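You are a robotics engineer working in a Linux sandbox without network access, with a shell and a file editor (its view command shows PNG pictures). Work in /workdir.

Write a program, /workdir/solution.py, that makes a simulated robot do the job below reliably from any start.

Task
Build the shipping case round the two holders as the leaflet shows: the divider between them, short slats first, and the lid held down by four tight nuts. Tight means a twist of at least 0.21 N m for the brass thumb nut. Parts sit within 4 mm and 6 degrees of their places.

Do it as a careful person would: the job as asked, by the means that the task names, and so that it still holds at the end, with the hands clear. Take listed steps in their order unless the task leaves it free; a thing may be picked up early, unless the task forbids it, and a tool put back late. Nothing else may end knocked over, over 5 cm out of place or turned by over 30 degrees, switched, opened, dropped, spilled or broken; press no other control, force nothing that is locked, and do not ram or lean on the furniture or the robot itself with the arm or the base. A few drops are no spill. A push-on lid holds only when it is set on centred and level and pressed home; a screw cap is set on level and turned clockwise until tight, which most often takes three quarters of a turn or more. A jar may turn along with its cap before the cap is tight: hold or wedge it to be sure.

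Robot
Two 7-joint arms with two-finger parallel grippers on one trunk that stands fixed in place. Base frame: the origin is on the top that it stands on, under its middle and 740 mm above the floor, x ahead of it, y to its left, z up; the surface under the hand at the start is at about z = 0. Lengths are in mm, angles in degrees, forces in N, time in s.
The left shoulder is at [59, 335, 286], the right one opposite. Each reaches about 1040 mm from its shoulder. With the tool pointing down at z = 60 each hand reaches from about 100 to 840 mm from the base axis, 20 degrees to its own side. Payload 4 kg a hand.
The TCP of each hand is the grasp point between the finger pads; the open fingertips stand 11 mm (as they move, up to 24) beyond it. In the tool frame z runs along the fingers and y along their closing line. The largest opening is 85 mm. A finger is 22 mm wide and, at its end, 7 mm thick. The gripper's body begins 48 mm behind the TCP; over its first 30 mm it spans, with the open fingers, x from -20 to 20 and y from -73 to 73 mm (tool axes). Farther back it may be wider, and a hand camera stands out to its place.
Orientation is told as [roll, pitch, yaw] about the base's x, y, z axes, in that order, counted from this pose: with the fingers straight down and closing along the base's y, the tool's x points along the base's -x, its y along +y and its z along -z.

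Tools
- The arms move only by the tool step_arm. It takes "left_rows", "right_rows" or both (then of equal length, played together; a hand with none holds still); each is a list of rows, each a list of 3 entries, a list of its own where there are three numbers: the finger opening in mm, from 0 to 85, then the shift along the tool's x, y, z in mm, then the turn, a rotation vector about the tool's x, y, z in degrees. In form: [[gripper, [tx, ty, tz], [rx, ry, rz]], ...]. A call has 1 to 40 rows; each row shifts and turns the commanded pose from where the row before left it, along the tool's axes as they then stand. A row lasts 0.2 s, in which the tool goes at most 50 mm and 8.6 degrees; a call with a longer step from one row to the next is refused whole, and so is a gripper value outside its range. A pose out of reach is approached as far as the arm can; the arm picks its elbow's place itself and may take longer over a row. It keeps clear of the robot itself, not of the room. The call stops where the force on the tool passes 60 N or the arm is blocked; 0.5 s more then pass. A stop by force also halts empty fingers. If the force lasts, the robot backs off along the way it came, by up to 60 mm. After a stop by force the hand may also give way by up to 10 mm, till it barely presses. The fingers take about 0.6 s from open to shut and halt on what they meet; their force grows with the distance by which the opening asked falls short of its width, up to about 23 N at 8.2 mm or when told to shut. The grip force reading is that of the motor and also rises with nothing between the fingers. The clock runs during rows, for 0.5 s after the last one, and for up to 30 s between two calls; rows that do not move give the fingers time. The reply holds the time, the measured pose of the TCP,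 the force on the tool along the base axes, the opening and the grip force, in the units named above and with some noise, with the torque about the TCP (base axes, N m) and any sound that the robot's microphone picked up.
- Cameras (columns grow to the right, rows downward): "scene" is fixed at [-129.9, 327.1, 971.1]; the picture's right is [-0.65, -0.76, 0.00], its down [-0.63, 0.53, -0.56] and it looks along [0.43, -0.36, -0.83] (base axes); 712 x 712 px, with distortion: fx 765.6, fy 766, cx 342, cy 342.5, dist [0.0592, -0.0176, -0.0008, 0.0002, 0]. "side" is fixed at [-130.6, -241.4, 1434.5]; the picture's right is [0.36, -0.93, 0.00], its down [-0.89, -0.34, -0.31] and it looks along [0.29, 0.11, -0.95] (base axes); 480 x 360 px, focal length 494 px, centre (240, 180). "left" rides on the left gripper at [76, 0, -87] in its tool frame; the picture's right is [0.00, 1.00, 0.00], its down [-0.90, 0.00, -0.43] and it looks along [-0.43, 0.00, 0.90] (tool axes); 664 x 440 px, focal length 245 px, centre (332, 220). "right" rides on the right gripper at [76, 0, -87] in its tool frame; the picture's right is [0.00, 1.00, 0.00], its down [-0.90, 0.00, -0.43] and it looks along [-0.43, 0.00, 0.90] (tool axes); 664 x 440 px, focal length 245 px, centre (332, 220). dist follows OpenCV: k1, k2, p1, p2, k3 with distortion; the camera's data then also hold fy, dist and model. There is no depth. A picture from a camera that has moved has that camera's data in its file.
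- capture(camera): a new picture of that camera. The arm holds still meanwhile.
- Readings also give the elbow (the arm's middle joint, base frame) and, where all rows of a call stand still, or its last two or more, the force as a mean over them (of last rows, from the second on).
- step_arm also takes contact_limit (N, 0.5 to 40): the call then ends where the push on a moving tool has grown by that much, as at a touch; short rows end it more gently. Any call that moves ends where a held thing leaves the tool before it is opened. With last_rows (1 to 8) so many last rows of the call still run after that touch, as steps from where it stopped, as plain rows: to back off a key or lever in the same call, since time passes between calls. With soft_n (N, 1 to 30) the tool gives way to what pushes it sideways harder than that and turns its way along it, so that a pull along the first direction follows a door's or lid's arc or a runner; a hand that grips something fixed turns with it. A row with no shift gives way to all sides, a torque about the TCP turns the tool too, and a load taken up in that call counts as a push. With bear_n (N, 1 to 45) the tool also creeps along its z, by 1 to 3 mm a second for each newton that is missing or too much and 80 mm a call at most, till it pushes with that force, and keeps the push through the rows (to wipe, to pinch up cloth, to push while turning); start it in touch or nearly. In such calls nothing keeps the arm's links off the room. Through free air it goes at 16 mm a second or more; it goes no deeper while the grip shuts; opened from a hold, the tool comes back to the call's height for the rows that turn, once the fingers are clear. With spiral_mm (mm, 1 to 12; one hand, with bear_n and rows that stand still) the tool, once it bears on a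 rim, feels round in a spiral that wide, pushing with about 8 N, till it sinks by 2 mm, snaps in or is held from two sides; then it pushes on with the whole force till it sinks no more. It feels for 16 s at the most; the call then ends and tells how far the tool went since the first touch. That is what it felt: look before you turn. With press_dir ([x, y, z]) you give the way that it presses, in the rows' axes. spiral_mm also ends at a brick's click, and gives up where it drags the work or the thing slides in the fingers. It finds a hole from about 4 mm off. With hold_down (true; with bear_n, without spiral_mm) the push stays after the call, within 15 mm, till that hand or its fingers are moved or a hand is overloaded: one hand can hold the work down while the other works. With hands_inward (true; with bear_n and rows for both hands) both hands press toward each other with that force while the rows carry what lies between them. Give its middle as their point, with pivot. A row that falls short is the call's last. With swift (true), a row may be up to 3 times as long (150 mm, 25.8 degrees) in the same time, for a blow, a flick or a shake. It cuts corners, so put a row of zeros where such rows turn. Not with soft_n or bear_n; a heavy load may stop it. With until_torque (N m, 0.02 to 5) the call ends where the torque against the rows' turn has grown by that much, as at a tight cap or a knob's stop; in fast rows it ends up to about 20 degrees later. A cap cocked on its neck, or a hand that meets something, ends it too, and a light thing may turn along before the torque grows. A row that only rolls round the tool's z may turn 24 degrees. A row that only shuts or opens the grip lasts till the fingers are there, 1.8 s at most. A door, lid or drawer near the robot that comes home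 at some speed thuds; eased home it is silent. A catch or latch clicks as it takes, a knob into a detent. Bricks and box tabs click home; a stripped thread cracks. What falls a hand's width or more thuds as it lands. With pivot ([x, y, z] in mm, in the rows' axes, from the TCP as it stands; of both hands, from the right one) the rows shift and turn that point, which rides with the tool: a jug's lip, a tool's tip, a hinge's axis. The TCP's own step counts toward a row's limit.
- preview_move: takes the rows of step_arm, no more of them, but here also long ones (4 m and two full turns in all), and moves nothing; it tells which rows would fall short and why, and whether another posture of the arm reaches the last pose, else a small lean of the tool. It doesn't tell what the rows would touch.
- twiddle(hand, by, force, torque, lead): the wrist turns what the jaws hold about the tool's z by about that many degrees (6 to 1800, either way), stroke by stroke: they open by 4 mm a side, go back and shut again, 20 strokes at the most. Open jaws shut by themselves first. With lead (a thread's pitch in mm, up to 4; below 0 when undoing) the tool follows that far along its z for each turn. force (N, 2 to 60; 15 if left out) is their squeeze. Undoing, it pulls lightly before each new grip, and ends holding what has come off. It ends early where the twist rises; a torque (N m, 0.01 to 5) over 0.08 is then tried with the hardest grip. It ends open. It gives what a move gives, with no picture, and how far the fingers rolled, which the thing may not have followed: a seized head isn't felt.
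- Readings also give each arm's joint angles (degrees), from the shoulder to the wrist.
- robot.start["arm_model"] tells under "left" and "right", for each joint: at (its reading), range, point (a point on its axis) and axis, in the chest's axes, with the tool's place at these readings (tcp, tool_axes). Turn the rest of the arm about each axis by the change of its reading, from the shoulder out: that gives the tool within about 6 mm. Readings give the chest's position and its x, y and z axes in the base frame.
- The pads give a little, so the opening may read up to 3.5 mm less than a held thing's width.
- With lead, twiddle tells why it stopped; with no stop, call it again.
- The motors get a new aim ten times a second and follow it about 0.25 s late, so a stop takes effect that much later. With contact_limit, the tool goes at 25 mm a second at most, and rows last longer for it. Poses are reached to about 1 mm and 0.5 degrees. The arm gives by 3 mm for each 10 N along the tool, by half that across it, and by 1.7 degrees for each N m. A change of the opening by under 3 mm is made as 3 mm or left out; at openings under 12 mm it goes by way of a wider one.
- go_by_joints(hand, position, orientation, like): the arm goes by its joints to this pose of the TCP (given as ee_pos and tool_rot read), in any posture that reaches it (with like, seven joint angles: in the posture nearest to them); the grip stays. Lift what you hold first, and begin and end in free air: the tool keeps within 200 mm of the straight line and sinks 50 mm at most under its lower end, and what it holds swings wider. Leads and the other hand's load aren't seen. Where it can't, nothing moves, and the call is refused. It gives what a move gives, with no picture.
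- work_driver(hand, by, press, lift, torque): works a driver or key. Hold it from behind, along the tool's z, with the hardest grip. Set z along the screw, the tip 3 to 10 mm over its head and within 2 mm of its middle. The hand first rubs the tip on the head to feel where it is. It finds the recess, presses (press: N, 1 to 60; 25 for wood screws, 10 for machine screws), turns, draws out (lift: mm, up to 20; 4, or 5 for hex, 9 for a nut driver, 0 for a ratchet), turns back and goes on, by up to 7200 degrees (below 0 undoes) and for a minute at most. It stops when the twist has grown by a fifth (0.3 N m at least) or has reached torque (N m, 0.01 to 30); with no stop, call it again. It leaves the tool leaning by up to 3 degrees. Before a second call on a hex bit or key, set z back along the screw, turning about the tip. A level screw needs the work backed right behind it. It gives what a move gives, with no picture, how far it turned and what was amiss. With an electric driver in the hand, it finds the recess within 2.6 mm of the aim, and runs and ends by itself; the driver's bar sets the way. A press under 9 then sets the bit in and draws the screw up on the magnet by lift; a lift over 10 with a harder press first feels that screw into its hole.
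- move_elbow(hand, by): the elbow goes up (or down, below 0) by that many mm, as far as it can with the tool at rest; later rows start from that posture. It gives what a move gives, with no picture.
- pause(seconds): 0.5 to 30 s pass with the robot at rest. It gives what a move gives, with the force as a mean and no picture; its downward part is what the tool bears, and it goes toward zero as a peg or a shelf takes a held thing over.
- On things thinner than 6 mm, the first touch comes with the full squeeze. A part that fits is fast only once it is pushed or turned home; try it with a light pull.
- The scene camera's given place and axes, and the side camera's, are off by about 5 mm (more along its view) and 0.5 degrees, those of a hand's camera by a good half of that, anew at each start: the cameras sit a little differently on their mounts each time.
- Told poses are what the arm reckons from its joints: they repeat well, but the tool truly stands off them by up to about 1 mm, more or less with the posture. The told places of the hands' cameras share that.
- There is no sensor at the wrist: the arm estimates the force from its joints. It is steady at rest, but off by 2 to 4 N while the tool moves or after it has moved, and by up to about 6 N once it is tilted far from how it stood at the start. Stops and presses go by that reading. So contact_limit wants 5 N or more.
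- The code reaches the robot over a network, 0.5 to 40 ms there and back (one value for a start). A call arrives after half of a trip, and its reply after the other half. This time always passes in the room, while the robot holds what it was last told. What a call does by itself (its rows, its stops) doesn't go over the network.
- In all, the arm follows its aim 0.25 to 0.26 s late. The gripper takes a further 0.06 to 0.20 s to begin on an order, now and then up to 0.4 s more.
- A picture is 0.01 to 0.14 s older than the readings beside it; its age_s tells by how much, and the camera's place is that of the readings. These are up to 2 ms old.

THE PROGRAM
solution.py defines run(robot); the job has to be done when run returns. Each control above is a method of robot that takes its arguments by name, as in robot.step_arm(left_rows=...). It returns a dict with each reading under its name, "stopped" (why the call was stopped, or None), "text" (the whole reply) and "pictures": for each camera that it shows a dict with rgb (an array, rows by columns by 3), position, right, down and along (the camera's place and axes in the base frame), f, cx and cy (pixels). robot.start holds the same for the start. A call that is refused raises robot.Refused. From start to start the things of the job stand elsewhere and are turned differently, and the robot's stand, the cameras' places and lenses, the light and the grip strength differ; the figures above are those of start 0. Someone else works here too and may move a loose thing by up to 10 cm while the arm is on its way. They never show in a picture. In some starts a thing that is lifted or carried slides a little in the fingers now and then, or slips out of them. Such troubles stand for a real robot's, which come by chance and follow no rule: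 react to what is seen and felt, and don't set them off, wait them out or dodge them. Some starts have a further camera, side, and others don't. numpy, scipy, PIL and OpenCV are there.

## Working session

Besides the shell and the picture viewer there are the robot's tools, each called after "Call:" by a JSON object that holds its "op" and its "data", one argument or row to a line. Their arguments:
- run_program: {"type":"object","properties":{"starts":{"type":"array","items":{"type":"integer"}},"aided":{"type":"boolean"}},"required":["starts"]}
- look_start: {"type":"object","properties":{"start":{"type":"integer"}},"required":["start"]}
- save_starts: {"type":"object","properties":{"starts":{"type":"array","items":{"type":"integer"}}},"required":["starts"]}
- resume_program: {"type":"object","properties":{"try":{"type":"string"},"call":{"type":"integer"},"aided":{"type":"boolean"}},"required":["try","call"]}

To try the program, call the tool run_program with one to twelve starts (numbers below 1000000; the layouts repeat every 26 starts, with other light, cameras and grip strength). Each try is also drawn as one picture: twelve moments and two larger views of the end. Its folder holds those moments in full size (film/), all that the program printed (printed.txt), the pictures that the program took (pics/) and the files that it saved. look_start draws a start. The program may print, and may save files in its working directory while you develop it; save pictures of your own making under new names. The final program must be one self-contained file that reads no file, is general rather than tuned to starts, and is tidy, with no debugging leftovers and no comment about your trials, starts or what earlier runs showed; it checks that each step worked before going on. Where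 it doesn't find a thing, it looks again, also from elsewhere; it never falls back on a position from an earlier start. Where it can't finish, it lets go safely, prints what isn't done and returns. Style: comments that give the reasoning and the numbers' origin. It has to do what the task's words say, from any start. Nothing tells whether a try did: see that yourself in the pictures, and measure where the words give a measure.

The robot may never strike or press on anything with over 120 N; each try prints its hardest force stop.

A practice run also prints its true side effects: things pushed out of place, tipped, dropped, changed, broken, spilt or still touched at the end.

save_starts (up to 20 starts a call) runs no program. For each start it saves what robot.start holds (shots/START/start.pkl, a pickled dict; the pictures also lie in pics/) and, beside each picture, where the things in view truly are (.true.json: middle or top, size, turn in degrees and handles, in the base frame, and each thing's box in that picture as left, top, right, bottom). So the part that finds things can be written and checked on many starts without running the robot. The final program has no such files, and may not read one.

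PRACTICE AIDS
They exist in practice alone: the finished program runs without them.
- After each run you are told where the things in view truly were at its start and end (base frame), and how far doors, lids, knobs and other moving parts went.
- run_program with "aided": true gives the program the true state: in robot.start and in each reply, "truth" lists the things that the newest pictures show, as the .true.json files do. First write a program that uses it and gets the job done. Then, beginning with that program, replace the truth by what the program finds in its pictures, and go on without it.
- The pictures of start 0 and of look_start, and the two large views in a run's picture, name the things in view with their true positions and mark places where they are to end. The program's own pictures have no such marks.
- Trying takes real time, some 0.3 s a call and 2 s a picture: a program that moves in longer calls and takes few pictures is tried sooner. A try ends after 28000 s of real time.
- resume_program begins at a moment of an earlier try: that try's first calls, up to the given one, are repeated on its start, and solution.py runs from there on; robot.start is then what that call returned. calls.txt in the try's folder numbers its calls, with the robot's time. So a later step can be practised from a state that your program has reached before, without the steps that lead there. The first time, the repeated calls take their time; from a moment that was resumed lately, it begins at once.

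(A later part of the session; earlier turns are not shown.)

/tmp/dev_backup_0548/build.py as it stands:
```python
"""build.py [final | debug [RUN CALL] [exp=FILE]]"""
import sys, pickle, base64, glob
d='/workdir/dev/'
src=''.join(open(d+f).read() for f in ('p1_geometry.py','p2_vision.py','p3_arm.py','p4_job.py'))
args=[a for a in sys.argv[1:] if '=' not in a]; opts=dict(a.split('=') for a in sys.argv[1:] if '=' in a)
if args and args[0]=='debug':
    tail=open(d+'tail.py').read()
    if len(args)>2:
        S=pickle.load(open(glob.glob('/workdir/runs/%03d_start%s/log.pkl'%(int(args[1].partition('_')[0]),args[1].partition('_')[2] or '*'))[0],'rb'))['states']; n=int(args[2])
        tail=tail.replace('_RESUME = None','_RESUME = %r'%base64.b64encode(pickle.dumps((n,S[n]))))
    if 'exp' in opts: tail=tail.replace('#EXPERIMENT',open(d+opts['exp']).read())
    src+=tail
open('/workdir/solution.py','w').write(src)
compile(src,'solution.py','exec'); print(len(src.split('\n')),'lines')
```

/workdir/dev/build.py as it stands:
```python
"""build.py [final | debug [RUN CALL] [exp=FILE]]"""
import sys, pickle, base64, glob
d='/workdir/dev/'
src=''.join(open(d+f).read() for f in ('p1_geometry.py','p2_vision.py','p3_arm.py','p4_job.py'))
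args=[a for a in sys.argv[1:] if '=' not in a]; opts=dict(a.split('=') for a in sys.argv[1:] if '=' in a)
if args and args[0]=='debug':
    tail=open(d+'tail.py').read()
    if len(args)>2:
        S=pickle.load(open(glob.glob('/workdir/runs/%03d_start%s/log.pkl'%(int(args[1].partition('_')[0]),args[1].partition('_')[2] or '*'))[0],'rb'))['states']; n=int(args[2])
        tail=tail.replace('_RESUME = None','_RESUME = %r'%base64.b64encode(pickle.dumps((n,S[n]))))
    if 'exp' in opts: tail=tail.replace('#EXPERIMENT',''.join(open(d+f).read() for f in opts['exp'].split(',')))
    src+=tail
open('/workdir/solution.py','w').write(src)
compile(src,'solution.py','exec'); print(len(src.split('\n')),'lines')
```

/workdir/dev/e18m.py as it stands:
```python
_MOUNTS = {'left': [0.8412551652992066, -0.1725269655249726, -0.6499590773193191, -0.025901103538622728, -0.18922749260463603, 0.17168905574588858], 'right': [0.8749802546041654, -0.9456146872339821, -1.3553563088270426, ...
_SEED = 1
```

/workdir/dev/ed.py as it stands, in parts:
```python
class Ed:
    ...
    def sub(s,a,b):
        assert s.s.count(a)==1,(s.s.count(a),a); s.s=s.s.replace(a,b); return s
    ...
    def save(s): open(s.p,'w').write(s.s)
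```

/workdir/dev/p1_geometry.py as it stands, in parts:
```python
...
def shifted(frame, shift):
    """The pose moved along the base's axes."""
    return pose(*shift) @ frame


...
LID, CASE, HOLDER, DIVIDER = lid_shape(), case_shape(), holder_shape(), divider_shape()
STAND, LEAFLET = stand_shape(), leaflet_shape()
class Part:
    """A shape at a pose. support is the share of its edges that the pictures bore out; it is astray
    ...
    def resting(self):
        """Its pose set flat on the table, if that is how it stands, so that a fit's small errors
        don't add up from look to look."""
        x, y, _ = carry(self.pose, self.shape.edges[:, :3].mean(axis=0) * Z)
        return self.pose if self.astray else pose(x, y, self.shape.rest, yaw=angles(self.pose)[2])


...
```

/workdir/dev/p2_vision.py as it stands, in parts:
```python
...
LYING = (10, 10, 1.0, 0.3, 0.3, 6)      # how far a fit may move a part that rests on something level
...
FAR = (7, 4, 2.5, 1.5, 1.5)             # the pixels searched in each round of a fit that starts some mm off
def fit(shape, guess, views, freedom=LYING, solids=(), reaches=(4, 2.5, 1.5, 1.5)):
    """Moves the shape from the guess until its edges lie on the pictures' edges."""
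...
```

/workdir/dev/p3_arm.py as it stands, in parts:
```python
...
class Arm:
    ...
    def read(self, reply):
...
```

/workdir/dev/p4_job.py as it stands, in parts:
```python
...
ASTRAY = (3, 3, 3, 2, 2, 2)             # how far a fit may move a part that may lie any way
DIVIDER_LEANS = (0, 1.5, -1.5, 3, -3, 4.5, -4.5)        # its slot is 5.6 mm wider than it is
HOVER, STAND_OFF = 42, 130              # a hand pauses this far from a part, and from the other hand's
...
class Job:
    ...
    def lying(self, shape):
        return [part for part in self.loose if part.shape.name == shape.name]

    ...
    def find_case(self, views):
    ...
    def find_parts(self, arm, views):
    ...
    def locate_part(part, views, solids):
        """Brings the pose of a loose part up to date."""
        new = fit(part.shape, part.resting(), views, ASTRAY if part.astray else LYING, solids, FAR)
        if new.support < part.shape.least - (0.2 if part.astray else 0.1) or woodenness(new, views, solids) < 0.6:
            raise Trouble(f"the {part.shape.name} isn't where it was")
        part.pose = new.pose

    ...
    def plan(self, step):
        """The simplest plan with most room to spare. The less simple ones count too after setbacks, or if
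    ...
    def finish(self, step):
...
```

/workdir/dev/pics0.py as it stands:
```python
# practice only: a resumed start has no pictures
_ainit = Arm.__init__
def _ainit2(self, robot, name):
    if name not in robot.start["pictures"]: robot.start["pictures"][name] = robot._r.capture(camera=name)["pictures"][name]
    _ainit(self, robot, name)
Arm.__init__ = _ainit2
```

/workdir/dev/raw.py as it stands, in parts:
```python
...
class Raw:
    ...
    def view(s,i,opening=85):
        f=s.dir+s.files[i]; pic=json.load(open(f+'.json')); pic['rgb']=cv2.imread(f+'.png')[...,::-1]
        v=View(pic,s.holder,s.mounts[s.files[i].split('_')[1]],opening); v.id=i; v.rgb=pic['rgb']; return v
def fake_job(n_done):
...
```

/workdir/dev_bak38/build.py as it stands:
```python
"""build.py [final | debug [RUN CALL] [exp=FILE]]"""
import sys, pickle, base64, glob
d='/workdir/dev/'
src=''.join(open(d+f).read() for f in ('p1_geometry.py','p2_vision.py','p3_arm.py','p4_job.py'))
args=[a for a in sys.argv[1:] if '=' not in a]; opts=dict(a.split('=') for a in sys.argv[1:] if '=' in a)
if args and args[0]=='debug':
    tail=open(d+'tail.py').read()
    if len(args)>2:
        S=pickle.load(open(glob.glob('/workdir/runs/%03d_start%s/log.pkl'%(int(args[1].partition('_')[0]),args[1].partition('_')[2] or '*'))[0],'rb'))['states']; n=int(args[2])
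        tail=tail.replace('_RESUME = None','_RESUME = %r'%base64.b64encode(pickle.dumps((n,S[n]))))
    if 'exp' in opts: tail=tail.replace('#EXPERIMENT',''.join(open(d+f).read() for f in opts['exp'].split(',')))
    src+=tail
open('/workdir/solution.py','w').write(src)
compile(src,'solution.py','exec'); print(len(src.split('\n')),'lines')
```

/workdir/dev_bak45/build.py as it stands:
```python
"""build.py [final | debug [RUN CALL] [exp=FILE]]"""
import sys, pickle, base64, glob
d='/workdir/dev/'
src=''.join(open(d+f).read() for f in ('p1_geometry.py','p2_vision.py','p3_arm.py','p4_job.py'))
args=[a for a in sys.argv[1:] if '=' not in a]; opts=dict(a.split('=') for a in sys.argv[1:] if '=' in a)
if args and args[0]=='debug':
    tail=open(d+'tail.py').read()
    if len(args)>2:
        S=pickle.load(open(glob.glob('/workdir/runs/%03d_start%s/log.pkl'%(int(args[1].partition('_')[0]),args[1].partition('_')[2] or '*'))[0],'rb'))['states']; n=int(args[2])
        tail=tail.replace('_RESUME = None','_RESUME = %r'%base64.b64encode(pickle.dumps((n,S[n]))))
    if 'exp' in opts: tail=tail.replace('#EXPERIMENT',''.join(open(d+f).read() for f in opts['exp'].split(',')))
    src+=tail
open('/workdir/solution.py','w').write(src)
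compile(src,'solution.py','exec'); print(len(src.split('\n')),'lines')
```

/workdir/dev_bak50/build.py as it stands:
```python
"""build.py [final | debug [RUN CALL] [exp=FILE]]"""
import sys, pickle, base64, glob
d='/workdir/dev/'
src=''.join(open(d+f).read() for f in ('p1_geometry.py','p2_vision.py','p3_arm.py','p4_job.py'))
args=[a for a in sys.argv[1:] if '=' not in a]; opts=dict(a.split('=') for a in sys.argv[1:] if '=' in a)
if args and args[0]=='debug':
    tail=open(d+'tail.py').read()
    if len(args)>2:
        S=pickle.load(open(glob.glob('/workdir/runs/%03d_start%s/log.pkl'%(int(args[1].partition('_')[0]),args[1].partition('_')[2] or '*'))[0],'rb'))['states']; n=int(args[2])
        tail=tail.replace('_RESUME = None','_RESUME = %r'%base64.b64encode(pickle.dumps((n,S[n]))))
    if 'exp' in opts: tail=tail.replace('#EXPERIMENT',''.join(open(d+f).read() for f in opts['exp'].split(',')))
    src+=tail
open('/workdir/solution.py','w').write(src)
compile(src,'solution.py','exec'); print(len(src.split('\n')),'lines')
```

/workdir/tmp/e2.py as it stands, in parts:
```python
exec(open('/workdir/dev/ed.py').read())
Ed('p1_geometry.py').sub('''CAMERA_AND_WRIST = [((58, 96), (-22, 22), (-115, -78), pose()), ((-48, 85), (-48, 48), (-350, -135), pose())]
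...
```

View /workdir/tmp/a.jpg

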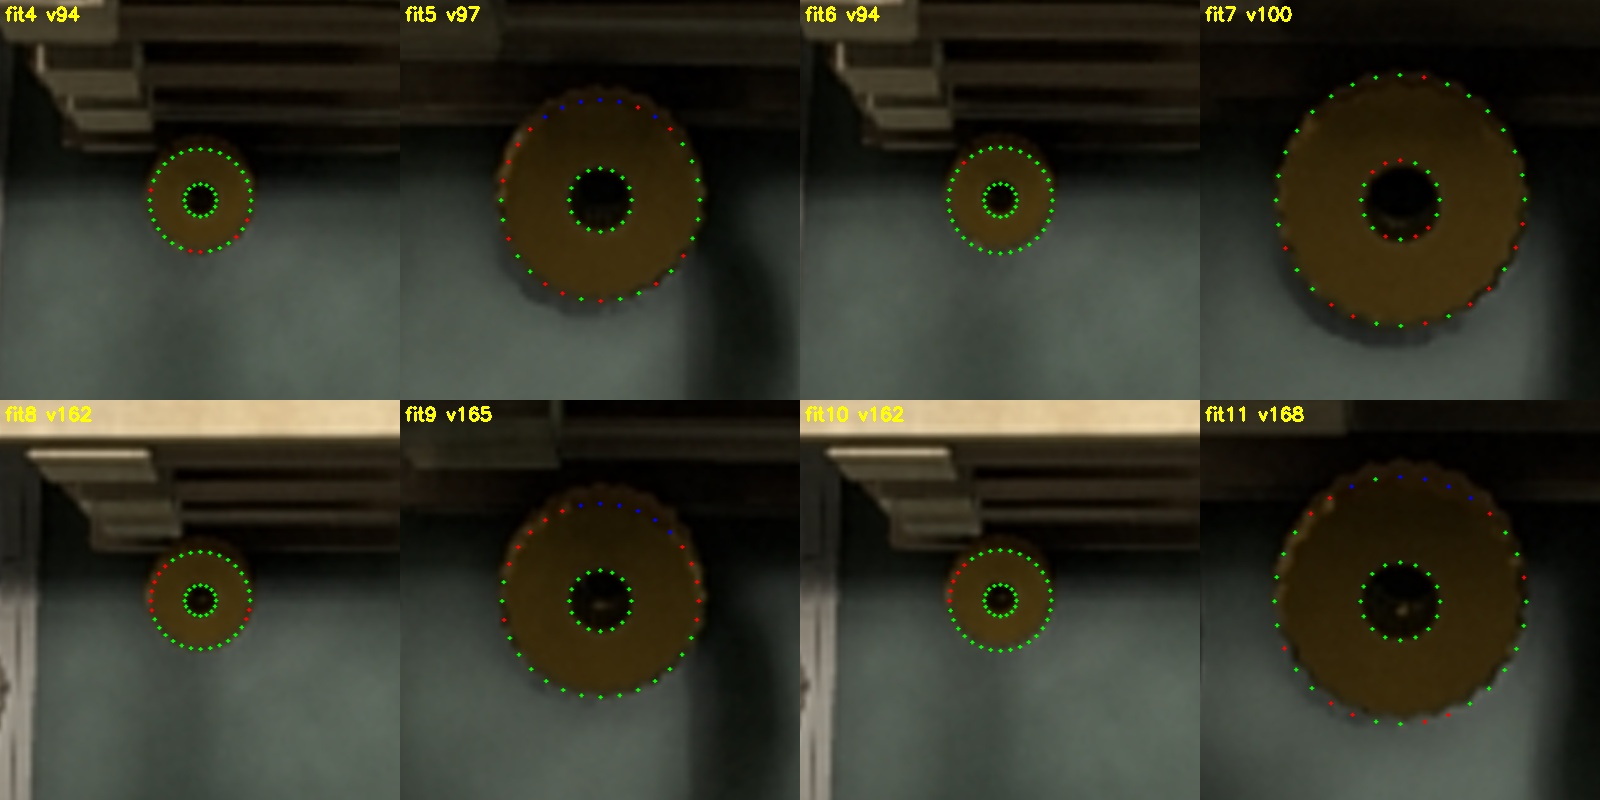

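```bash
cd /workdir && python3 - <<'E'
exec(open('/workdir/dev/ed.py').read())
Ed('p4_job.py').sub('''DIVIDER_LEANS = (0,''','''FACE_UP = (3, 3, 0.1, 2, 2, 2)          # but a nut's knurls make it seem nearer than it is, if seen face on
DIVIDER_LEANS = (0,''').sub('''        new = fit(part.shape, part.resting(), views, ASTRAY if part.astray else LYING, solids, FAR)
''','''        freedom = (ASTRAY if part.shape.period else FACE_UP) if part.astray else LYING
        new = fit(part.shape, part.resting(), views, freedom, solids, FAR)
''').save()
E
python3 dev/build.py debug exp=pics0.py,e18m.py,e18.py
```

```text
2200 lines
```

Call:
{"op": "resume_program", "data": {
  "try": "066_start186",
  "call": 565
}}

```text
start 186: the program ran to its end; ended at 3201 s after 1301 calls; force stops 0; side effects: none; picture: runs/069_start186/film.png
truly, at the start (base frame, mm): case floor middle [405.0, -60.0, 99.0], turned -90.0 degrees; short slat middle [241.0, -255.0, 14.0], turned 3.0 degrees; short slat middle [206.0, -301.0, 14.0], turned 2.0 degrees; long slat middle [263.0, 86.0, 14.0], turned -1.0 degrees; long slat middle [297.0, 155.0, 14.0], turned -12.0 degrees; short slat middle [207.0, -345.0, 14.0], turned 4.0 degrees; short slat middle [252.0, -392.0, 14.0], turned 0.0 degrees; long slat middle [300.0, 223.0, 14.0], turned 0.0 degrees; long slat middle [239.0, 276.0, 14.0], turned -2.0 degrees; short slat middle [236.0, -429.0, 14.0], turned 3.0 degrees; short slat middle [194.0, -496.0, 14.0], turned -12.0 degrees; long slat middle [272.0, 328.0, 14.0], turned -1.0 degrees; long slat middle [330.0, 406.0, 14.0], turned -5.0 degrees; waxed holder middle [408.0, -236.0, 79.0], turned -88.0 degrees; waxed holder middle [401.0, -405.0, 79.0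], turned -105.0 degrees; card divider middle [515.0, 220.0, 76.0], turned -65.0 degrees
truly, at the end (base frame, mm): case floor middle [405.0, -60.0, 99.0], turned -90.0 degrees; short slat middle [404.0, 43.0, 26.0], turned 180.0 degrees; short slat middle [405.0, -164.0, 26.0], turned 0.0 degrees; long slat middle [343.0, -60.0, 161.0], turned 90.0 degrees; long slat middle [343.0, -60.0, 53.0], turned 90.0 degrees; short slat middle [406.0, -162.0, 80.0], turned 0.0 degrees; short slat middle [404.0, 44.0, 134.0], turned 180.0 degrees; long slat middle [466.0, -60.0, 53.0], turned 90.0 degrees; long slat middle [467.0, -59.0, 107.0], turned 90.0 degrees; short slat middle [404.0, -163.0, 134.0], turned -1.0 degrees; short slat middle [405.0, 43.0, 80.0], turned -180.0 degrees; long slat middle [343.0, -59.0, 107.0], turned 90.0 degrees; long slat middle [468.0, -59.0, 161.0], turned 90.0 degrees; waxed holder middle [405.0, -14.0, 91.0], turned -90.0 degrees; case lid middle [404.0, -60.0, 190.0], turned -90.0 degrees; brass thumb nut middle [515.0, 321.0, 8.0], turned -116.0 degrees
Looking again: LET GO at the end, lean 54, height 56, time 818.
Looking again: LET GO at the stand, lean 41, height 51, time 1023.
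Looking again: LET GO at the front, lean 29, height 52, time 1116.
Looking again: LET GO at the stand, lean 37, height 40, time 1284.
Looking again: LET GO at the end, lean 49, height 47, time 1397.
Looking again: LET GO at the foot, lean 38, height 49, time 1596.
Looking again: LET GO at the wall, lean 59, height 68, time 1690.
Looking again: LET GO at the stand, lean 32, height 72, time 1927.
Looking again: LET GO at the front, lean 29, height 36, time 2017.
Looking again: LET GO at the end, lean 27, height 66, time 2181.
Looking again: no nut can be had.
Looking again: LET GO at the column, lean 48, height 36, time 2432.
Looking again: the left hand didn't get where it was sent: out of reach.
Looking again: the left hand didn't get where it was sent: stopped in row 15 (left hand): the arm was blocked (arm near the robot's body); the commanded pose is now the measured one.
Looking again: the left hand didn't get where it was sent: out of reach.
Looking again: the left hand didn't get where it was sent: out of reach.
Looking again: the left hand didn't get where it was sent: stopped in row 16 (left hand): the arm was blocked (arm near the robot's body); the commanded pose is now the measured one.
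Looking again: the left hand didn't get where it was sent: stopped in row 24 (left hand): the arm was blocked (arm near the robot's body); the commanded pose is now the measured one.
Not done: nut, nut, nut, nut.
end: real 1851 s, robot 3201 s, 1300 calls, 4 steps left
```

```bash
cd /workdir; grep -n "TROUBLE\|plan \|detect nut" runs/069_start186/log.txt | grep -v "378\.. -535" | sed 's/(514\.. 32[01]\.. [^)]*)s[0-9.]*//' | cut -c1-200; n=$(grep -n "out of reach" runs/069_start186/log.txt | head -1 | cut -d: -f1); sed -n "$((n-6)),$((n+1))p" runs/069_start186/log.txt | cut -c1-250; grep "blocked" runs/069_start186/log.txt | grep step_arm | cut -c1-220
```

```text
24:   detect nut 0.5s (578.2 341.7 -0.6 | -0.0 -0.0 0.0)s0.92 
26:   plan 0.6s cost 3.6 left nut  (578.2 341.7 -0.6 | -0.0 -0.0 0.0) tool (578.2 341.7 26.0 | -0.0 -0.0 80.0) w26 o46   
41:!! TROUBLE LET GO at the end, lean 54, height 56, time 818
58:   detect nut 3.3s (450.6 68.1 2.4 | 0.4 -13.4 -86.6)s0.93 
60:   plan 8.2s cost 8.4 left nut ASTRAY (450.6 68.1 2.4 | 0.4 -13.4 -86.6) tool (449.3 85.7 26.9 | -0.5 48.4 93.1) w26 o46   
91:   detect nut 1.2s  (309.0 342.3 -0.3 | 0.1 0.0 0.0)s0.87
92:   plan 1.2s cost 3.8 left nut  (309.0 342.3 -0.3 | 0.1 0.0 0.0) tool (312.7 345.5 28.3 | 0.0 15.0 40.0) w26 o46   
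106:!! TROUBLE LET GO at the stand, lean 41, height 51, time 1023
123:   detect nut 3.7s (484.9 212.4 -0.4 | 0.0 -0.0 0.0)s0.96 
125:   plan 0.6s cost 3.9 left nut  (484.9 212.4 -0.4 | 0.0 -0.0 0.0) tool (484.9 212.4 26.1 | 0.0 -0.0 20.0) w26 o46   
138:!! TROUBLE LET GO at the front, lean 29, height 52, time 1116
155:   detect nut 2.1s (313.3 -22.3 0.2 | -0.0 0.0 0.0)s0.94 
157:   plan 32.8s cost 7.8 left nut  (313.3 -22.3 0.2 | -0.0 0.0 0.0) tool (304.1 -22.3 28.6 | -0.0 -28.0 0.0) w26 o46   
173:   plan 1.4s cost 3.8 left nut  (310.0 400.1 0.0 | 0.0 0.0 -90.0) tool (311.7 404.7 28.6 | -0.0 15.0 70.0) w26 o46   
187:!! TROUBLE LET GO at the stand, lean 37, height 40, time 1284
204:   detect nut 3.1s (507.7 197.8 -0.2 | 0.0 -0.0 0.0)s0.94 
206:   plan 17.1s cost 7.3 left nut  (507.7 197.8 -0.2 | 0.0 -0.0 0.0) tool (511.4 201.0 28.4 | 0.0 15.0 40.0) w26 o46   
220:!! TROUBLE LET GO at the end, lean 49, height 47, time 1397
237:   detect nut 3.2s  (373.1 61.6 6.2 | -0.3 47.0 89.5)s0.67
239:   plan 1.9s cost 7.8 left nut ASTRAY (373.1 61.6 6.2 | -0.3 47.0 89.5) tool (373.2 85.2 25.2 | -0.3 54.0 89.4) w26 o46   
270:   detect nut 1.2s  (307.8 398.2 -0.1 | 0.1 -0.0 -0.0)s0.81
271:   plan 1.2s cost 3.8 left nut  (307.8 398.2 -0.1 | 0.1 -0.0 -0.0) tool (310.2 402.4 28.5 | 0.0 14.9 60.0) w26 o46   
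285:!! TROUBLE LET GO at the foot, lean 38, height 49, time 1596
302:   detect nut 3.4s (481.7 133.7 -0.3 | 0.0 -0.0 0.0)s0.93 
304:   plan 0.5s cost 4.3 left nut  (481.7 133.7 -0.3 | 0.0 -0.0 0.0) tool (481.7 133.7 26.2 | 0.0 -0.0 0.0) w26 o46   
318:!! TROUBLE LET GO at the wall, lean 59, height 68, time 1690
335:   detect nut 2.5s  1(663.3 398.2 -0.8 | 0.1 0.8 0.4)s0.53
337:   plan 0.9s cost 13.6 left nut1 ASTRAY (663.3 398.2 -0.8 | 0.1 0.8 0.4) tool (642.0 398.0 25.1 | -0.1 59.2 -179.7) w26 o46   
369:   detect nut 1.1s  1(310.1 297.4 -0.3 | 0.0 0.0 -92.2)s0.51
370:   plan 1.0s cost 4.7 left nut1  (310.1 297.4 -0.3 | 0.0 0.0 -92.2) tool (309.5 281.5 27.2 | -0.0 -40.0 87.8) w26 o46   
386:   plan 1.1s cost 3.9 left nut  (310.0 297.5 0.0 | 0.0 0.0 -90.0) tool (313.2 301.3 28.6 | -0.0 15.0 50.0) w26 o46   
399:!! TROUBLE LET GO at the stand, lean 32, height 72, time 1927
416:   detect nut 3.6s (494.4 228.4 -0.4 | 0.0 0.0 0.0)s0.93 
418:   plan 0.5s cost 4.2 left nut  (494.4 228.4 -0.4 | 0.0 0.0 0.0) tool (494.4 228.4 26.1 | -0.0 -0.0 -160.0) w26 o39   
433:!! TROUBLE LET GO at the front, lean 29, height 36, time 2017
450:   detect nut 2.1s (312.0 4.5 0.1 | -0.0 0.0 0.0)s0.96 
452:   plan 32.6s cost 8.0 right nut  (312.0 4.5 0.1 | -0.0 0.0 0.0) tool (302.8 4.5 28.5 | -0.0 -28.0 0.0) w26 o46   
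469:   plan 0.5s cost 3.2 right nut  (310.0 -312.2 0.0 | 0.0 0.0 135.0) tool (310.0 -312.2 26.5 | 0.0 0.0 -165.0) w26 o46   
482:!! TROUBLE LET GO at the end, lean 27, height 66, time 2181
503:!! TROUBLE no nut can be had
538:   detect nut 1.0s  1(336.7 115.4 -0.2 | -0.0 -0.1 44.7)s0.55
540:   plan 1.0s cost 4.0 left nut1  (336.7 115.4 -0.2 | -0.0 -0.1 44.7) tool (349.6 128.3 23.4 | -0.0 59.9 44.6) w26 o46   
556:   plan 1.3s cost 3.8 left nut  (310.0 402.0 0.0 | 0.0 0.0 -90.0) tool (311.7 406.6 28.6 | -0.0 15.0 70.0) w26 o46   
570:!! TROUBLE LET GO at the column, lean 48, height 36, time 2432
590:   detect nut 3.6s  (120.9 339.4 -0.4 | -0.0 0.0 -0.0)s0.83
592:   plan 3.8s cost 8.9 left nut  (120.9 339.4 -0.4 | -0.0 0.0 -0.0) tool (134.4 339.4 26.8 | 0.0 -42.0 180.0) w26 o46   
597:!! TROUBLE the left hand didn't get where it was sent: out of reach
613:   detect nut 2.9s  (121.0 339.5 -0.3 | 0.0 0.0 0.0)s0.85
632:   plan 4.2s cost 9.3 left nut  (121.0 339.5 -0.3 | 0.0 0.0 0.0) tool (134.5 339.5 26.9 | 0.0 42.0 0.0) w26 o46   
635:!! TROUBLE the left hand didn't get where it was sent: stopped in row 15 (left hand): the arm was blocked (arm near the robot's body); the commanded pose is now the measured one
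652:   detect nut 3.3s  (121.0 339.2 -0.4 | -0.0 0.1 0.0)s0.83
669:   plan 3.9s cost 10.7 left nut  (121.0 339.2 -0.4 | -0.0 0.1 0.0) tool (138.9 344.0 26.8 | 0.0 -42.1 -165.0) w26 o39   
675:!! TROUBLE the left hand didn't get where it was sent: out of reach
694:   detect nut 3.7s  (121.1 339.3 -0.2 | 0.0 0.0 -0.0)s0.85
713:   plan 3.7s cost 11.2 left nut  (121.1 339.3 -0.2 | 0.0 0.0 -0.0) tool (139.0 344.1 27.0 | 0.0 42.0 15.0) w26 o39   
719:!! TROUBLE the left hand didn't get where it was sent: out of reach
734:   detect nut 2.7s  (121.1 339.3 -0.2 | 0.0 0.0 -0.0)s0.79
753:   plan 4.6s cost 11.7 left nut  (121.1 339.3 -0.2 | 0.0 0.0 -0.0) tool (139.0 334.5 27.0 | -0.0 42.0 -15.0) w26 o39   
756:!! TROUBLE the left hand didn't get where it was sent: stopped in row 16 (left hand): the arm was blocked (arm near the robot's body); the commanded pose is now the measured one
773:   detect nut 3.3s  (120.8 339.2 -0.5 | -0.0 0.0 0.0)s0.84
792:   plan 3.5s cost 12.3 left nut  (120.8 339.2 -0.5 | -0.0 0.0 0.0) tool (138.7 334.4 26.7 | 0.0 -42.0 165.0) w26 o39   
795:!! TROUBLE the left hand didn't get where it was sent: stopped in row 24 (left hand): the arm was blocked (arm near the robot's body); the commanded pose is now the measured one
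== call 914 real 1408s: put_in, 4 steps left, next nut
   plan 3.8s cost 8.9 left nut  (120.9 339.4 -0.4 | -0.0 0.0 -0.0) tool (134.4 339.4 26.8 | 0.0 -42.0 180.0) w26 o46   
#915 t2514.6 r6.3 step_arm left {'left_rows': 26} [133.8, 340.2, 232.6] [-0.3, -41.8, -179.9] F [-1.0, -0.7, 3.7] M [0.1, -0.42, 0.06] w 46.3 g0 q [10, 10, 14, 129, 1, 83, 4]  
   fit72 nut  [917] (121.2 338.9 0.1 | 0.0 0.0 -0.0) moved [0.3, -0.5, 0.1, 0.0, 0.0, -0.0] s0.90
#918 t2516.6 r0.4 step_arm left {'left_rows': 5} [134.0, 339.8, 215.1] [-0.3, -42.0, -179.8] F [-2.1, -2.9, 5.7] M [0.01, -0.56, -0.2] w 46.3 g0 q [10, 13, 14, 131, 1, 79, 4]  
#919 t2517.7 r0.5 step_arm left {'left_rows': 5} [133.5, 340.2, 266.8] [-0.3, -41.9, -179.8] F [-2.6, -1.6, 2.2] M [0.06, -0.4, -0.16] w 46.3 g0 q [10, 6, 13, 126, 1, 91, 3]  
!! TROUBLE the left hand didn't get where it was sent: out of reach
== call 919 real 1421s: survey, 4 steps left, next nut
#994 t2655.1 r1.5 step_arm left {'left_rows': 15} [148.3, 340.3, 233.3] [0.4, 42.1, 0.2] F [-3.3, -1.8, 3.2] M [-0.09, -0.42, -0.08] w 46.3 g0 q [-46, 21, -56, 125, 8, 85, 162] stopped in row 15 (left hand): the arm was 
#1222 t3058.8 r1.6 step_arm left {'left_rows': 16} [163.2, 329.5, 232.8] [0.5, 42.1, -14.5] F [-3.5, -2.3, 3.9] M [0.01, -0.66, -0.23] w 38.7 g0 q [-37, 26, -62, 123, 12, 87, 159] stopped in row 16 (left hand): the arm w
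#1298 t3194.9 r2.9 step_arm left {'left_rows': 24} [148.5, 332.5, 233.4] [0.1, -42.2, 164.9] F [-2.8, -0.8, 3.0] M [-0.17, -0.27, -0.09] w 39.3 g0 q [-19, 15, -34, 126, 6, 84, -6] stopped in row 24 (left hand): the arm w
```

```bash
cd /workdir && cat > tmp/n9.py <<'E'
exec(open('/workdir/dev/raw.py').read())
for st in map(int,sys.argv[1:]):
    name=os.path.basename(sorted(glob.glob('/workdir/runs/0[56][67]_start%d'%st))[0])
    R=Raw(name); job=fake_job(0)
    for arm in job.arms:
        vs=[R.view(i) for i in [i for i in R.ids if arm.name in R.files[i]][:6]]; job.find_case(vs); job.find_parts(arm,vs)
    out=[]
    for step in list(job.steps):
        if step.shape:
            try:
                p=job.plan(step); job.loose.remove(p.part)
                if step.shape is DIVIDER: job.stand=[Part(STAND,shifted(p.part.resting(),-6*Z))]
                out.append('%s%.1f%s'%(step.name[:2],p.cost,'M' if p.meeting else 'S' if p.shove is not None else 'T' if p.tipped else ''))
            except Trouble: out.append(step.name[:2]+'--%d'%len(job.lying(step.shape)))
        job.finish(step)
    print(st,*out,flush=True)
E
export OMP_NUM_THREADS=1 OPENBLAS_NUM_THREADS=1; (python3 tmp/n9.py $(seq 170 182) > tmp/a0.txt 2>&1 & python3 tmp/n9.py $(seq 183 195) > tmp/a1.txt 2>&1; wait); cat tmp/a0.txt tmp/a1.txt
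```

```text
170 di1.1 ho1.7 ho0.9 sh1.2 sh1.2 lo1.1 lo1.2 sh1.5 sh1.0 lo1.2 lo1.5 sh1.6 sh2.8 lo2.4 lo2.6 li0.7 nu0.7 nu0.7 nu0.7 nu0.7
171 di1.8 ho1.1 ho1.0 sh1.2 sh1.5 lo0.9 lo1.0 sh2.1 sh1.3 lo1.0 lo1.0 sh2.2 sh3.1 lo1.0 lo1.1 li0.7 nu0.7 nu0.7 nu0.7 nu0.7
172 di1.6 ho1.1 ho0.9 sh1.2 sh1.3 lo1.0 lo1.3 sh1.7 sh2.1 lo0.9 lo1.3 sh2.3 sh3.3 lo1.8 lo1.0 li0.7 nu0.7 nu0.7 nu0.7 nu0.7
173 di1.2 ho1.7 ho1.2 sh1.2 sh1.0 lo0.8 lo0.9 sh1.5 sh1.1 lo1.2 lo1.2 sh1.6 sh1.7 lo1.7 lo1.9 li0.7 nu0.7 nu0.7 nu0.7 nu0.7
174 di1.7 ho1.1 ho0.9 sh1.4 sh1.6 lo0.9 lo1.0 sh2.1 sh2.0 lo1.0 lo1.0 sh2.3 sh3.2 lo1.0 lo1.1 li0.7 nu0.7 nu0.7 nu0.7 nu0.7
175 di1.1 ho2.2 ho0.9 sh1.2 sh1.1 lo1.1 lo1.3 sh1.4 sh1.3 lo1.0 lo1.5 sh1.5 sh1.5 lo1.7 lo1.9 li0.7 nu0.7 nu0.7 nu0.7 nu0.7
176 di1.6 ho1.1 ho1.0 sh1.4 sh1.9 lo0.9 lo1.0 sh1.6 sh2.4 lo1.1 lo0.9 sh2.8 sh2.2 lo1.1 lo1.7 li1.6 nu0.7 nu0.7 nu0.7 nu0.7
177 di1.2 ho1.3 ho0.9 sh1.3 sh1.2 lo1.0 lo1.0 sh1.6 sh2.1 lo1.1 lo1.2 sh2.7 sh1.1 lo1.4 lo2.0 li1.0 nu0.7 nu0.8 nu0.7 nu0.7
178 di1.2 ho1.4 ho0.9 sh1.1 sh1.1 lo0.9 lo1.0 sh1.5 sh1.0 lo1.7 lo2.0 sh1.6 sh3.1 lo1.2 lo2.4 li0.8 nu0.7 nu0.7 nu0.7 nu2.7
179 di1.1 ho2.1 ho0.9 sh1.2 sh1.1 lo1.0 lo1.3 sh1.6 sh1.5 lo1.4 lo1.8 sh1.2 sh1.5 lo2.0 lo1.2 li0.7 nu0.7 nu0.7 nu0.7 nu0.7
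180 di1.5 ho1.1 ho1.0 sh0.7 sh1.1 lo1.0 lo1.1 sh1.5 sh2.1 lo1.2 lo1.3 sh1.9 sh2.5 lo0.9 lo1.6 li0.7 nu0.7 nu0.7 nu0.7 nu0.9
181 di1.8 ho1.2 ho1.1 sh1.2 sh1.5 lo1.0 lo1.3 sh1.9 sh2.2 lo1.0 lo1.3 sh2.4 sh3.1 lo1.0 lo1.6 li0.7 nu0.7 nu0.7 nu0.7 nu0.8
182 di1.7 ho1.1 ho1.0 sh1.2 sh1.6 lo0.9 lo1.0 sh2.0 sh2.2 lo1.0 lo0.9 sh2.6 sh2.3 lo1.0 lo0.9 li0.7 nu0.7 nu0.7 nu0.7 nu0.7
183 di1.2 ho1.3 ho0.9 sh1.5 sh1.6 lo0.9 lo1.1 sh1.4 sh1.7 lo1.2 lo1.3 sh2.0 sh1.8 lo1.0 lo1.8 li1.1 nu0.7 nu0.7 nu0.7 nu0.7
184 di1.1 ho2.1 ho0.9 sh1.1 sh1.0 lo1.3 lo1.4 sh1.2 sh1.1 lo1.7 lo1.7 sh1.4 sh1.8 lo1.5 lo1.9 li0.7 nu0.7 nu0.7 nu0.7 nu0.7
185 di1.2 ho1.3 ho1.0 sh1.2 sh0.9 lo0.9 lo1.5 sh1.3 sh1.2 lo1.3 lo1.8 sh2.6 sh4.1 lo1.8 lo1.0 li1.1 nu0.7 nu2.7 nu0.7 nu4.9
186 di1.4 ho1.3 ho0.9 sh1.5 sh2.0 lo0.9 lo1.0 sh1.7 sh2.2 lo1.1 lo1.1 sh2.5 sh1.8 lo1.5 lo1.7 li0.7 nu0.7 nu0.7 nu0.7 nu0.7
187 di1.2 ho1.3 ho1.1 sh1.2 sh1.2 lo1.1 lo0.9 sh1.5 sh1.7 lo1.2 lo1.6 sh1.7 sh2.6 lo1.0 lo1.7 li1.1 nu0.7 nu0.7 nu0.7 nu0.7
188 di1.2 ho1.3 ho0.9 sh1.3 sh1.0 lo0.9 lo0.9 sh1.5 sh1.7 lo1.1 lo1.2 sh1.6 sh1.8 lo1.3 lo1.6 li0.8 nu0.7 nu0.7 nu0.7 nu0.7
189 di1.4 ho1.3 ho0.9 sh1.3 sh1.6 lo0.9 lo1.0 sh1.8 sh1.8 lo1.1 lo1.1 sh1.9 sh2.4 lo1.3 lo0.9 li0.9 nu0.7 nu0.7 nu0.7 nu0.7
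190 di1.3 ho1.3 ho1.0 sh1.3 sh1.1 lo0.9 lo1.0 sh1.5 sh1.3 lo1.1 lo1.0 sh2.0 sh2.6 lo1.3 lo2.3 li0.8 nu0.7 nu0.7 nu0.7 nu0.7
191 di1.2 ho2.1 ho0.9 sh1.1 sh1.1 lo1.0 lo1.1 sh1.3 sh1.1 lo1.3 lo1.7 sh1.6 sh1.7 lo1.9 lo2.5 li0.7 nu0.7 nu2.7 nu0.7 nu4.1
192 di1.7 ho1.1 ho0.9 sh1.3 sh1.6 lo0.9 lo1.0 sh1.9 sh2.0 lo1.1 lo1.2 sh2.2 sh2.3 lo0.9 lo1.3 li0.7 nu0.7 nu0.7 nu0.7 nu0.7
193 di1.6 ho1.1 ho1.0 sh1.6 sh1.5 lo0.9 lo0.9 sh1.4 sh2.1 lo0.9 lo1.3 sh2.3 sh2.1 lo1.3 lo1.4 li0.7 nu0.7 nu0.7 nu0.7 nu0.7
194 di1.2 ho1.4 ho0.9 sh1.5 sh1.7 lo1.0 lo1.1 sh1.6 sh1.7 lo0.9 lo1.2 sh1.9 sh1.6 lo1.2 lo1.2 li1.1 nu0.7 nu0.7 nu0.7 nu0.8
195 di1.4 ho1.3 ho0.9 sh1.4 sh1.3 lo0.9 lo1.0 sh1.5 sh2.0 lo1.1 lo1.1 sh2.0 sh2.9 lo0.9 lo1.4 li0.9 nu0.7 nu0.7 nu0.7 nu0.7
```

```bash
cd /workdir && python3 dev/build.py && wc solution.py && awk 'length>120' solution.py | head; python3 -m pyflakes solution.py 2>&1 | head; python3 -c "import ast;ast.parse(open('solution.py').read())"; ls; rm -rf dev_bak70; cp -r dev dev_bak70; cp solution.py dev_bak70/solution_run70.py; df -h . | tail -1
```

```text
1997 lines
  1996  14685 110742 solution.py
python3.13: No module named pyflakes
dev
dev_bak20
dev_bak25
dev_bak28
dev_bak36
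dev_bak37
dev_bak38
dev_bak45
dev_bak50
dev_bak53
dev_bak56
dev_bak66
keep
pics
runs
shots
solution.py
start0
tmp
/dev/vda        252G   12G   70G  14% /
```

```bash
cd /workdir && diff dev_bak66/solution_run66.py solution.py | head -500
```

```text
157c157,159
< CAMERA_AND_WRIST = [((58, 96), (-22, 22), (-115, -78), pose()), ((-48, 85), (-48, 48), (-350, -135), pose())]
---
> # What the hand's own camera can't see: itself, the box on the other side of the palm, and the wrist with its lug
> CAMERA_AND_WRIST = [((58, 96), (-22, 22), (-115, -78), pose()), ((-58, -38), (-18, 18), (-122, -82), pose()),
>                     ((-52, 52), (-52, 52), (-350, -135), pose()), ((52, 88), (-48, 48), (-185, -135), pose())]
328a331,337
> def stand_shape():
>     """The divider's stand: two cheeks with a slot between them."""
>     cheeks = [row for side in (-1, 1) for row in top_face((-35, 35), (3.5 * side, 17 * side), 24, 24, ends=2)]
>     return Shape("stand", [cheeks], 0.8, [box((-35, 35), (-17, 17), (0, 24))],
>                  [(x, y, 24) for x in (-25, 0, 25) for y in (-10, 10)])
> 
> 
359c368,369
< LID, CASE, HOLDER, DIVIDER, LEAFLET = lid_shape(), case_shape(), holder_shape(), divider_shape(), leaflet_shape()
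---
> LID, CASE, HOLDER, DIVIDER = lid_shape(), case_shape(), holder_shape(), divider_shape()
> STAND, LEAFLET = stand_shape(), leaflet_shape()
621c631
<     layers = []
---
>     coarse, layers = np.array([(x, y, level + 10) for y in ys[::3] for x in xs[::3]]), []
625,628c635,641
<         layers.append(np.ma.array((red - blue) / (red + blue + 20), mask=sample(view.free, pixels) < 1))
<     brass, radius = np.ma.median(np.ma.stack(layers), axis=0).filled(0), 2 * np.hypot(*np.mgrid[-11:12, -11:12])
<     score = (cv2.filter2D(brass, -1, (radius < 9) / np.sum(radius < 9))
<              - ndimage.percentile_filter(brass, 70, footprint=(radius > 18) & (radius < 23)))[12:-12, 12:-12]
---
>         covered = cv2.resize(1.0 * hidden(coarse, view.eye, solids).reshape(len(ys[::3]), -1), (len(xs), len(ys))) > 0.5
>         layers.append(np.ma.array((red - blue) / (red + blue + 20), mask=covered | (sample(view.free, pixels) < 1)))
>     layers, radius = np.ma.stack(layers), 2 * np.hypot(*np.mgrid[-11:12, -11:12])
>     brass = np.ma.array(np.ma.median(layers, axis=0), mask=layers.count(axis=0) < 2)    # one view can't tell its lie
>     # A spot has to stand out from half of what is round it; the rest may be what it has rolled against.
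>     score = (cv2.filter2D(brass.filled(0), -1, (radius < 9) / np.sum(radius < 9))
>              - ndimage.median_filter(brass.filled(1), footprint=(radius > 18) & (radius < 23)))[12:-12, 12:-12]
632c645
<     spots = [(x, y) for _, x, y in spots if clearance([x, y, level + 10], solids) > -3][:5]
---
>     spots = [(x, y) for _, x, y in spots if clearance([x, y, level + 10], solids) > 3][:5]
635,638c648,651
<     for (x, y), lean, yaw in itertools.product(spots, (-60, -40, -20, 20, 40, 60), range(0, 360, 30)):
<         if clearance([x, y, level + 10], solids) < NUT_RADIUS + 3:      # so near to something that it may lean on it
<             frame = pose(x, y, level + NUT_RADIUS, 0, lean, yaw) @ pose(z=-NUT_RADIUS)
<             guesses.append(Part(NUT_SHAPES[1], frame, astray=True))
---
>     for (x, y), lean, yaw in itertools.product(spots, (25, 50, 70, 110, 130, 150), range(0, 360, 30)):
>         if clearance([x, y, level + 10], solids) < NUT_RADIUS + 8:      # so near to something that it may lean on it
>             k, frame = round(lean / 90), pose(x, y, level + NUT_RADIUS, 0, lean, yaw) @ pose(z=-10)
>             guesses.append(Part(NUT_SHAPES[k], frame @ inverse(NUT_LIES[k]), astray=True))
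660c673
<         part.astray = guess.pose[2, 3] > guess.shape.rest
---
>         part.astray = guess.astray or guess.pose[2, 3] > guess.shape.rest
1044c1057
<     tip = bottom + 3 + 11 * np.sin(np.radians(tilt))
---
>     tip = bottom + 3 + 11 * abs(np.sin(np.radians(tilt)))
1078a1092,1096
> def lies_upright(nut):
>     """Whether a nut is ready to be set on. One that leans on the case's floor does so by 19 degrees or more."""
>     return nut.shape is NUT and nut.pose[2, 2] > np.cos(np.radians(10))
> 
> 
1093c1111,1112
<     """The same for the grips by which it is only moved. As it may lean on something, it is
---
>     """The same for the grips by which it is only moved, away from what it has rolled against. If it lies flat,
>     the hand may lean from that and take it off the pads' middle. If not, it may itself lean on that, so it is
1094a1114,1117
>     if not nut.shape.period:
>         for yaw, off, tilt in itertools.product(range(0, 360, 15), (0 * X, -5 * X, 5 * X, 3 * Z), range(-42, 43, 7)):
>             grasp = pose(yaw=yaw) @ pose(*off) @ pinch(-1, NUT_HEIGHT, NUT.width, tilt)
>             yield grasp, NUT.width, 3 + off.any() / 2 + abs(tilt) / 30, Part(nut.shape, pose())
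1182a1206
> FACE_UP = (3, 3, 0.1, 2, 2, 2)          # but a nut's knurls make it seem nearer than it is, if seen face on
1200a1225
>         self.stand = []                 # the divider's stand, once that is out of it
1225a1251,1256
>     def overhung(self):
>         """The room under the slats and the lid, which a hand that comes from above can't get into."""
>         solids = solids_of(part for part in self.built if part.shape in (SHORT, LONG, LID))
>         solids[:, 4, 3] = 0             # their undersides, lowered to the table
>         return moved(solids, self.case.pose)
> 
1227c1258
<         parts = [part for part in self.loose + [self.case] if part is not but]
---
>         parts = [part for part in self.loose + self.stand + [self.case] if part is not but]
1274,1275c1305,1306
<         if all(self.missing(shape) <= 0 for shape in ([NUT] if self.lid_is_on() else BOARDS)):
<             arm.slipped_at = None
---
>         if not self.lid_is_on() and all(self.missing(shape) <= 0 for shape in BOARDS):
>             arm.slipped_at = None       # a fallen nut may need those further views each time
1303a1335,1336
>         if self.stand:                  # it is light enough to be shifted by what falls against it
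>             self.stand = detect(candidates(STAND, views, region, 5), views, 1, self.fixed) or self.stand
1309c1342
<             solids = joined(solids_of(others), self.in_case(), self.case.solids(), self.fixed)
---
>             solids = joined(solids_of(others + self.stand), self.in_case(), self.case.solids(), self.fixed)
1311,1312c1344,1345
<             if self.lid_is_on():        # from now on a nut may have fallen
<                 guesses += nut_candidates(views, region, solids)
---
>             if self.lid_is_on():        # from now on a nut may have fallen, and have rolled far
>                 guesses += nut_candidates(views, (0, *region[1:]), solids)
1342c1375,1376
<         new = fit(part.shape, part.resting(), views, ASTRAY if part.astray else LYING, solids, FAR)
---
>         freedom = (ASTRAY if part.shape.period else FACE_UP) if part.astray else LYING
>         new = fit(part.shape, part.resting(), views, freedom, solids, FAR)
1422c1456,1457
<         way, solids = [shifted(tool, back * upward(tool)) for back in (0, HOVER / 2, HOVER)], self.obstacles(but=part)
---
>         way = [shifted(tool, back * upward(tool)) for back in (0, HOVER / 2, HOVER)]
>         solids = joined(self.obstacles(but=part), self.overhung())
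1451,1452c1486
<         """The ways to take one of the nuts that don't lie upright. If it can't be tipped where it is,
<         it is first moved."""
---
>         """The ways to take one of the nuts that can't be set on as they lie: to tip it, or to move it first."""
1455c1489,1490
<                 for grasp, width, cost, tipped in [*tipping_grasps(nut.shape), *moving_grasps(nut)]:
---
>                 tipping = () if nut.shape is NUT else tipping_grasps(nut.shape)
>                 for grasp, width, cost, tipped in [*tipping, *moving_grasps(nut)]:
1533c1568
<             ready = [part for part in group if part.shape is step.shape]
---
>             ready = [part for part in group if part.shape not in NUT_SHAPES or lies_upright(part)]
1543c1578,1579
<             plans += self.tipping_plans([part for part in group if part not in ready])
---
>             if step.shape is NUT and (poor() or self.setbacks > 2):
>                 plans += self.tipping_plans(group)
1600c1636
<             self.keep_clear_of(box((-45, 45), (-18, 18), (-STAND_BOTTOM, 22), part.pose))
---
>             self.stand = [Part(STAND, shifted(part.resting(), -STAND_BOTTOM * Z))]
```

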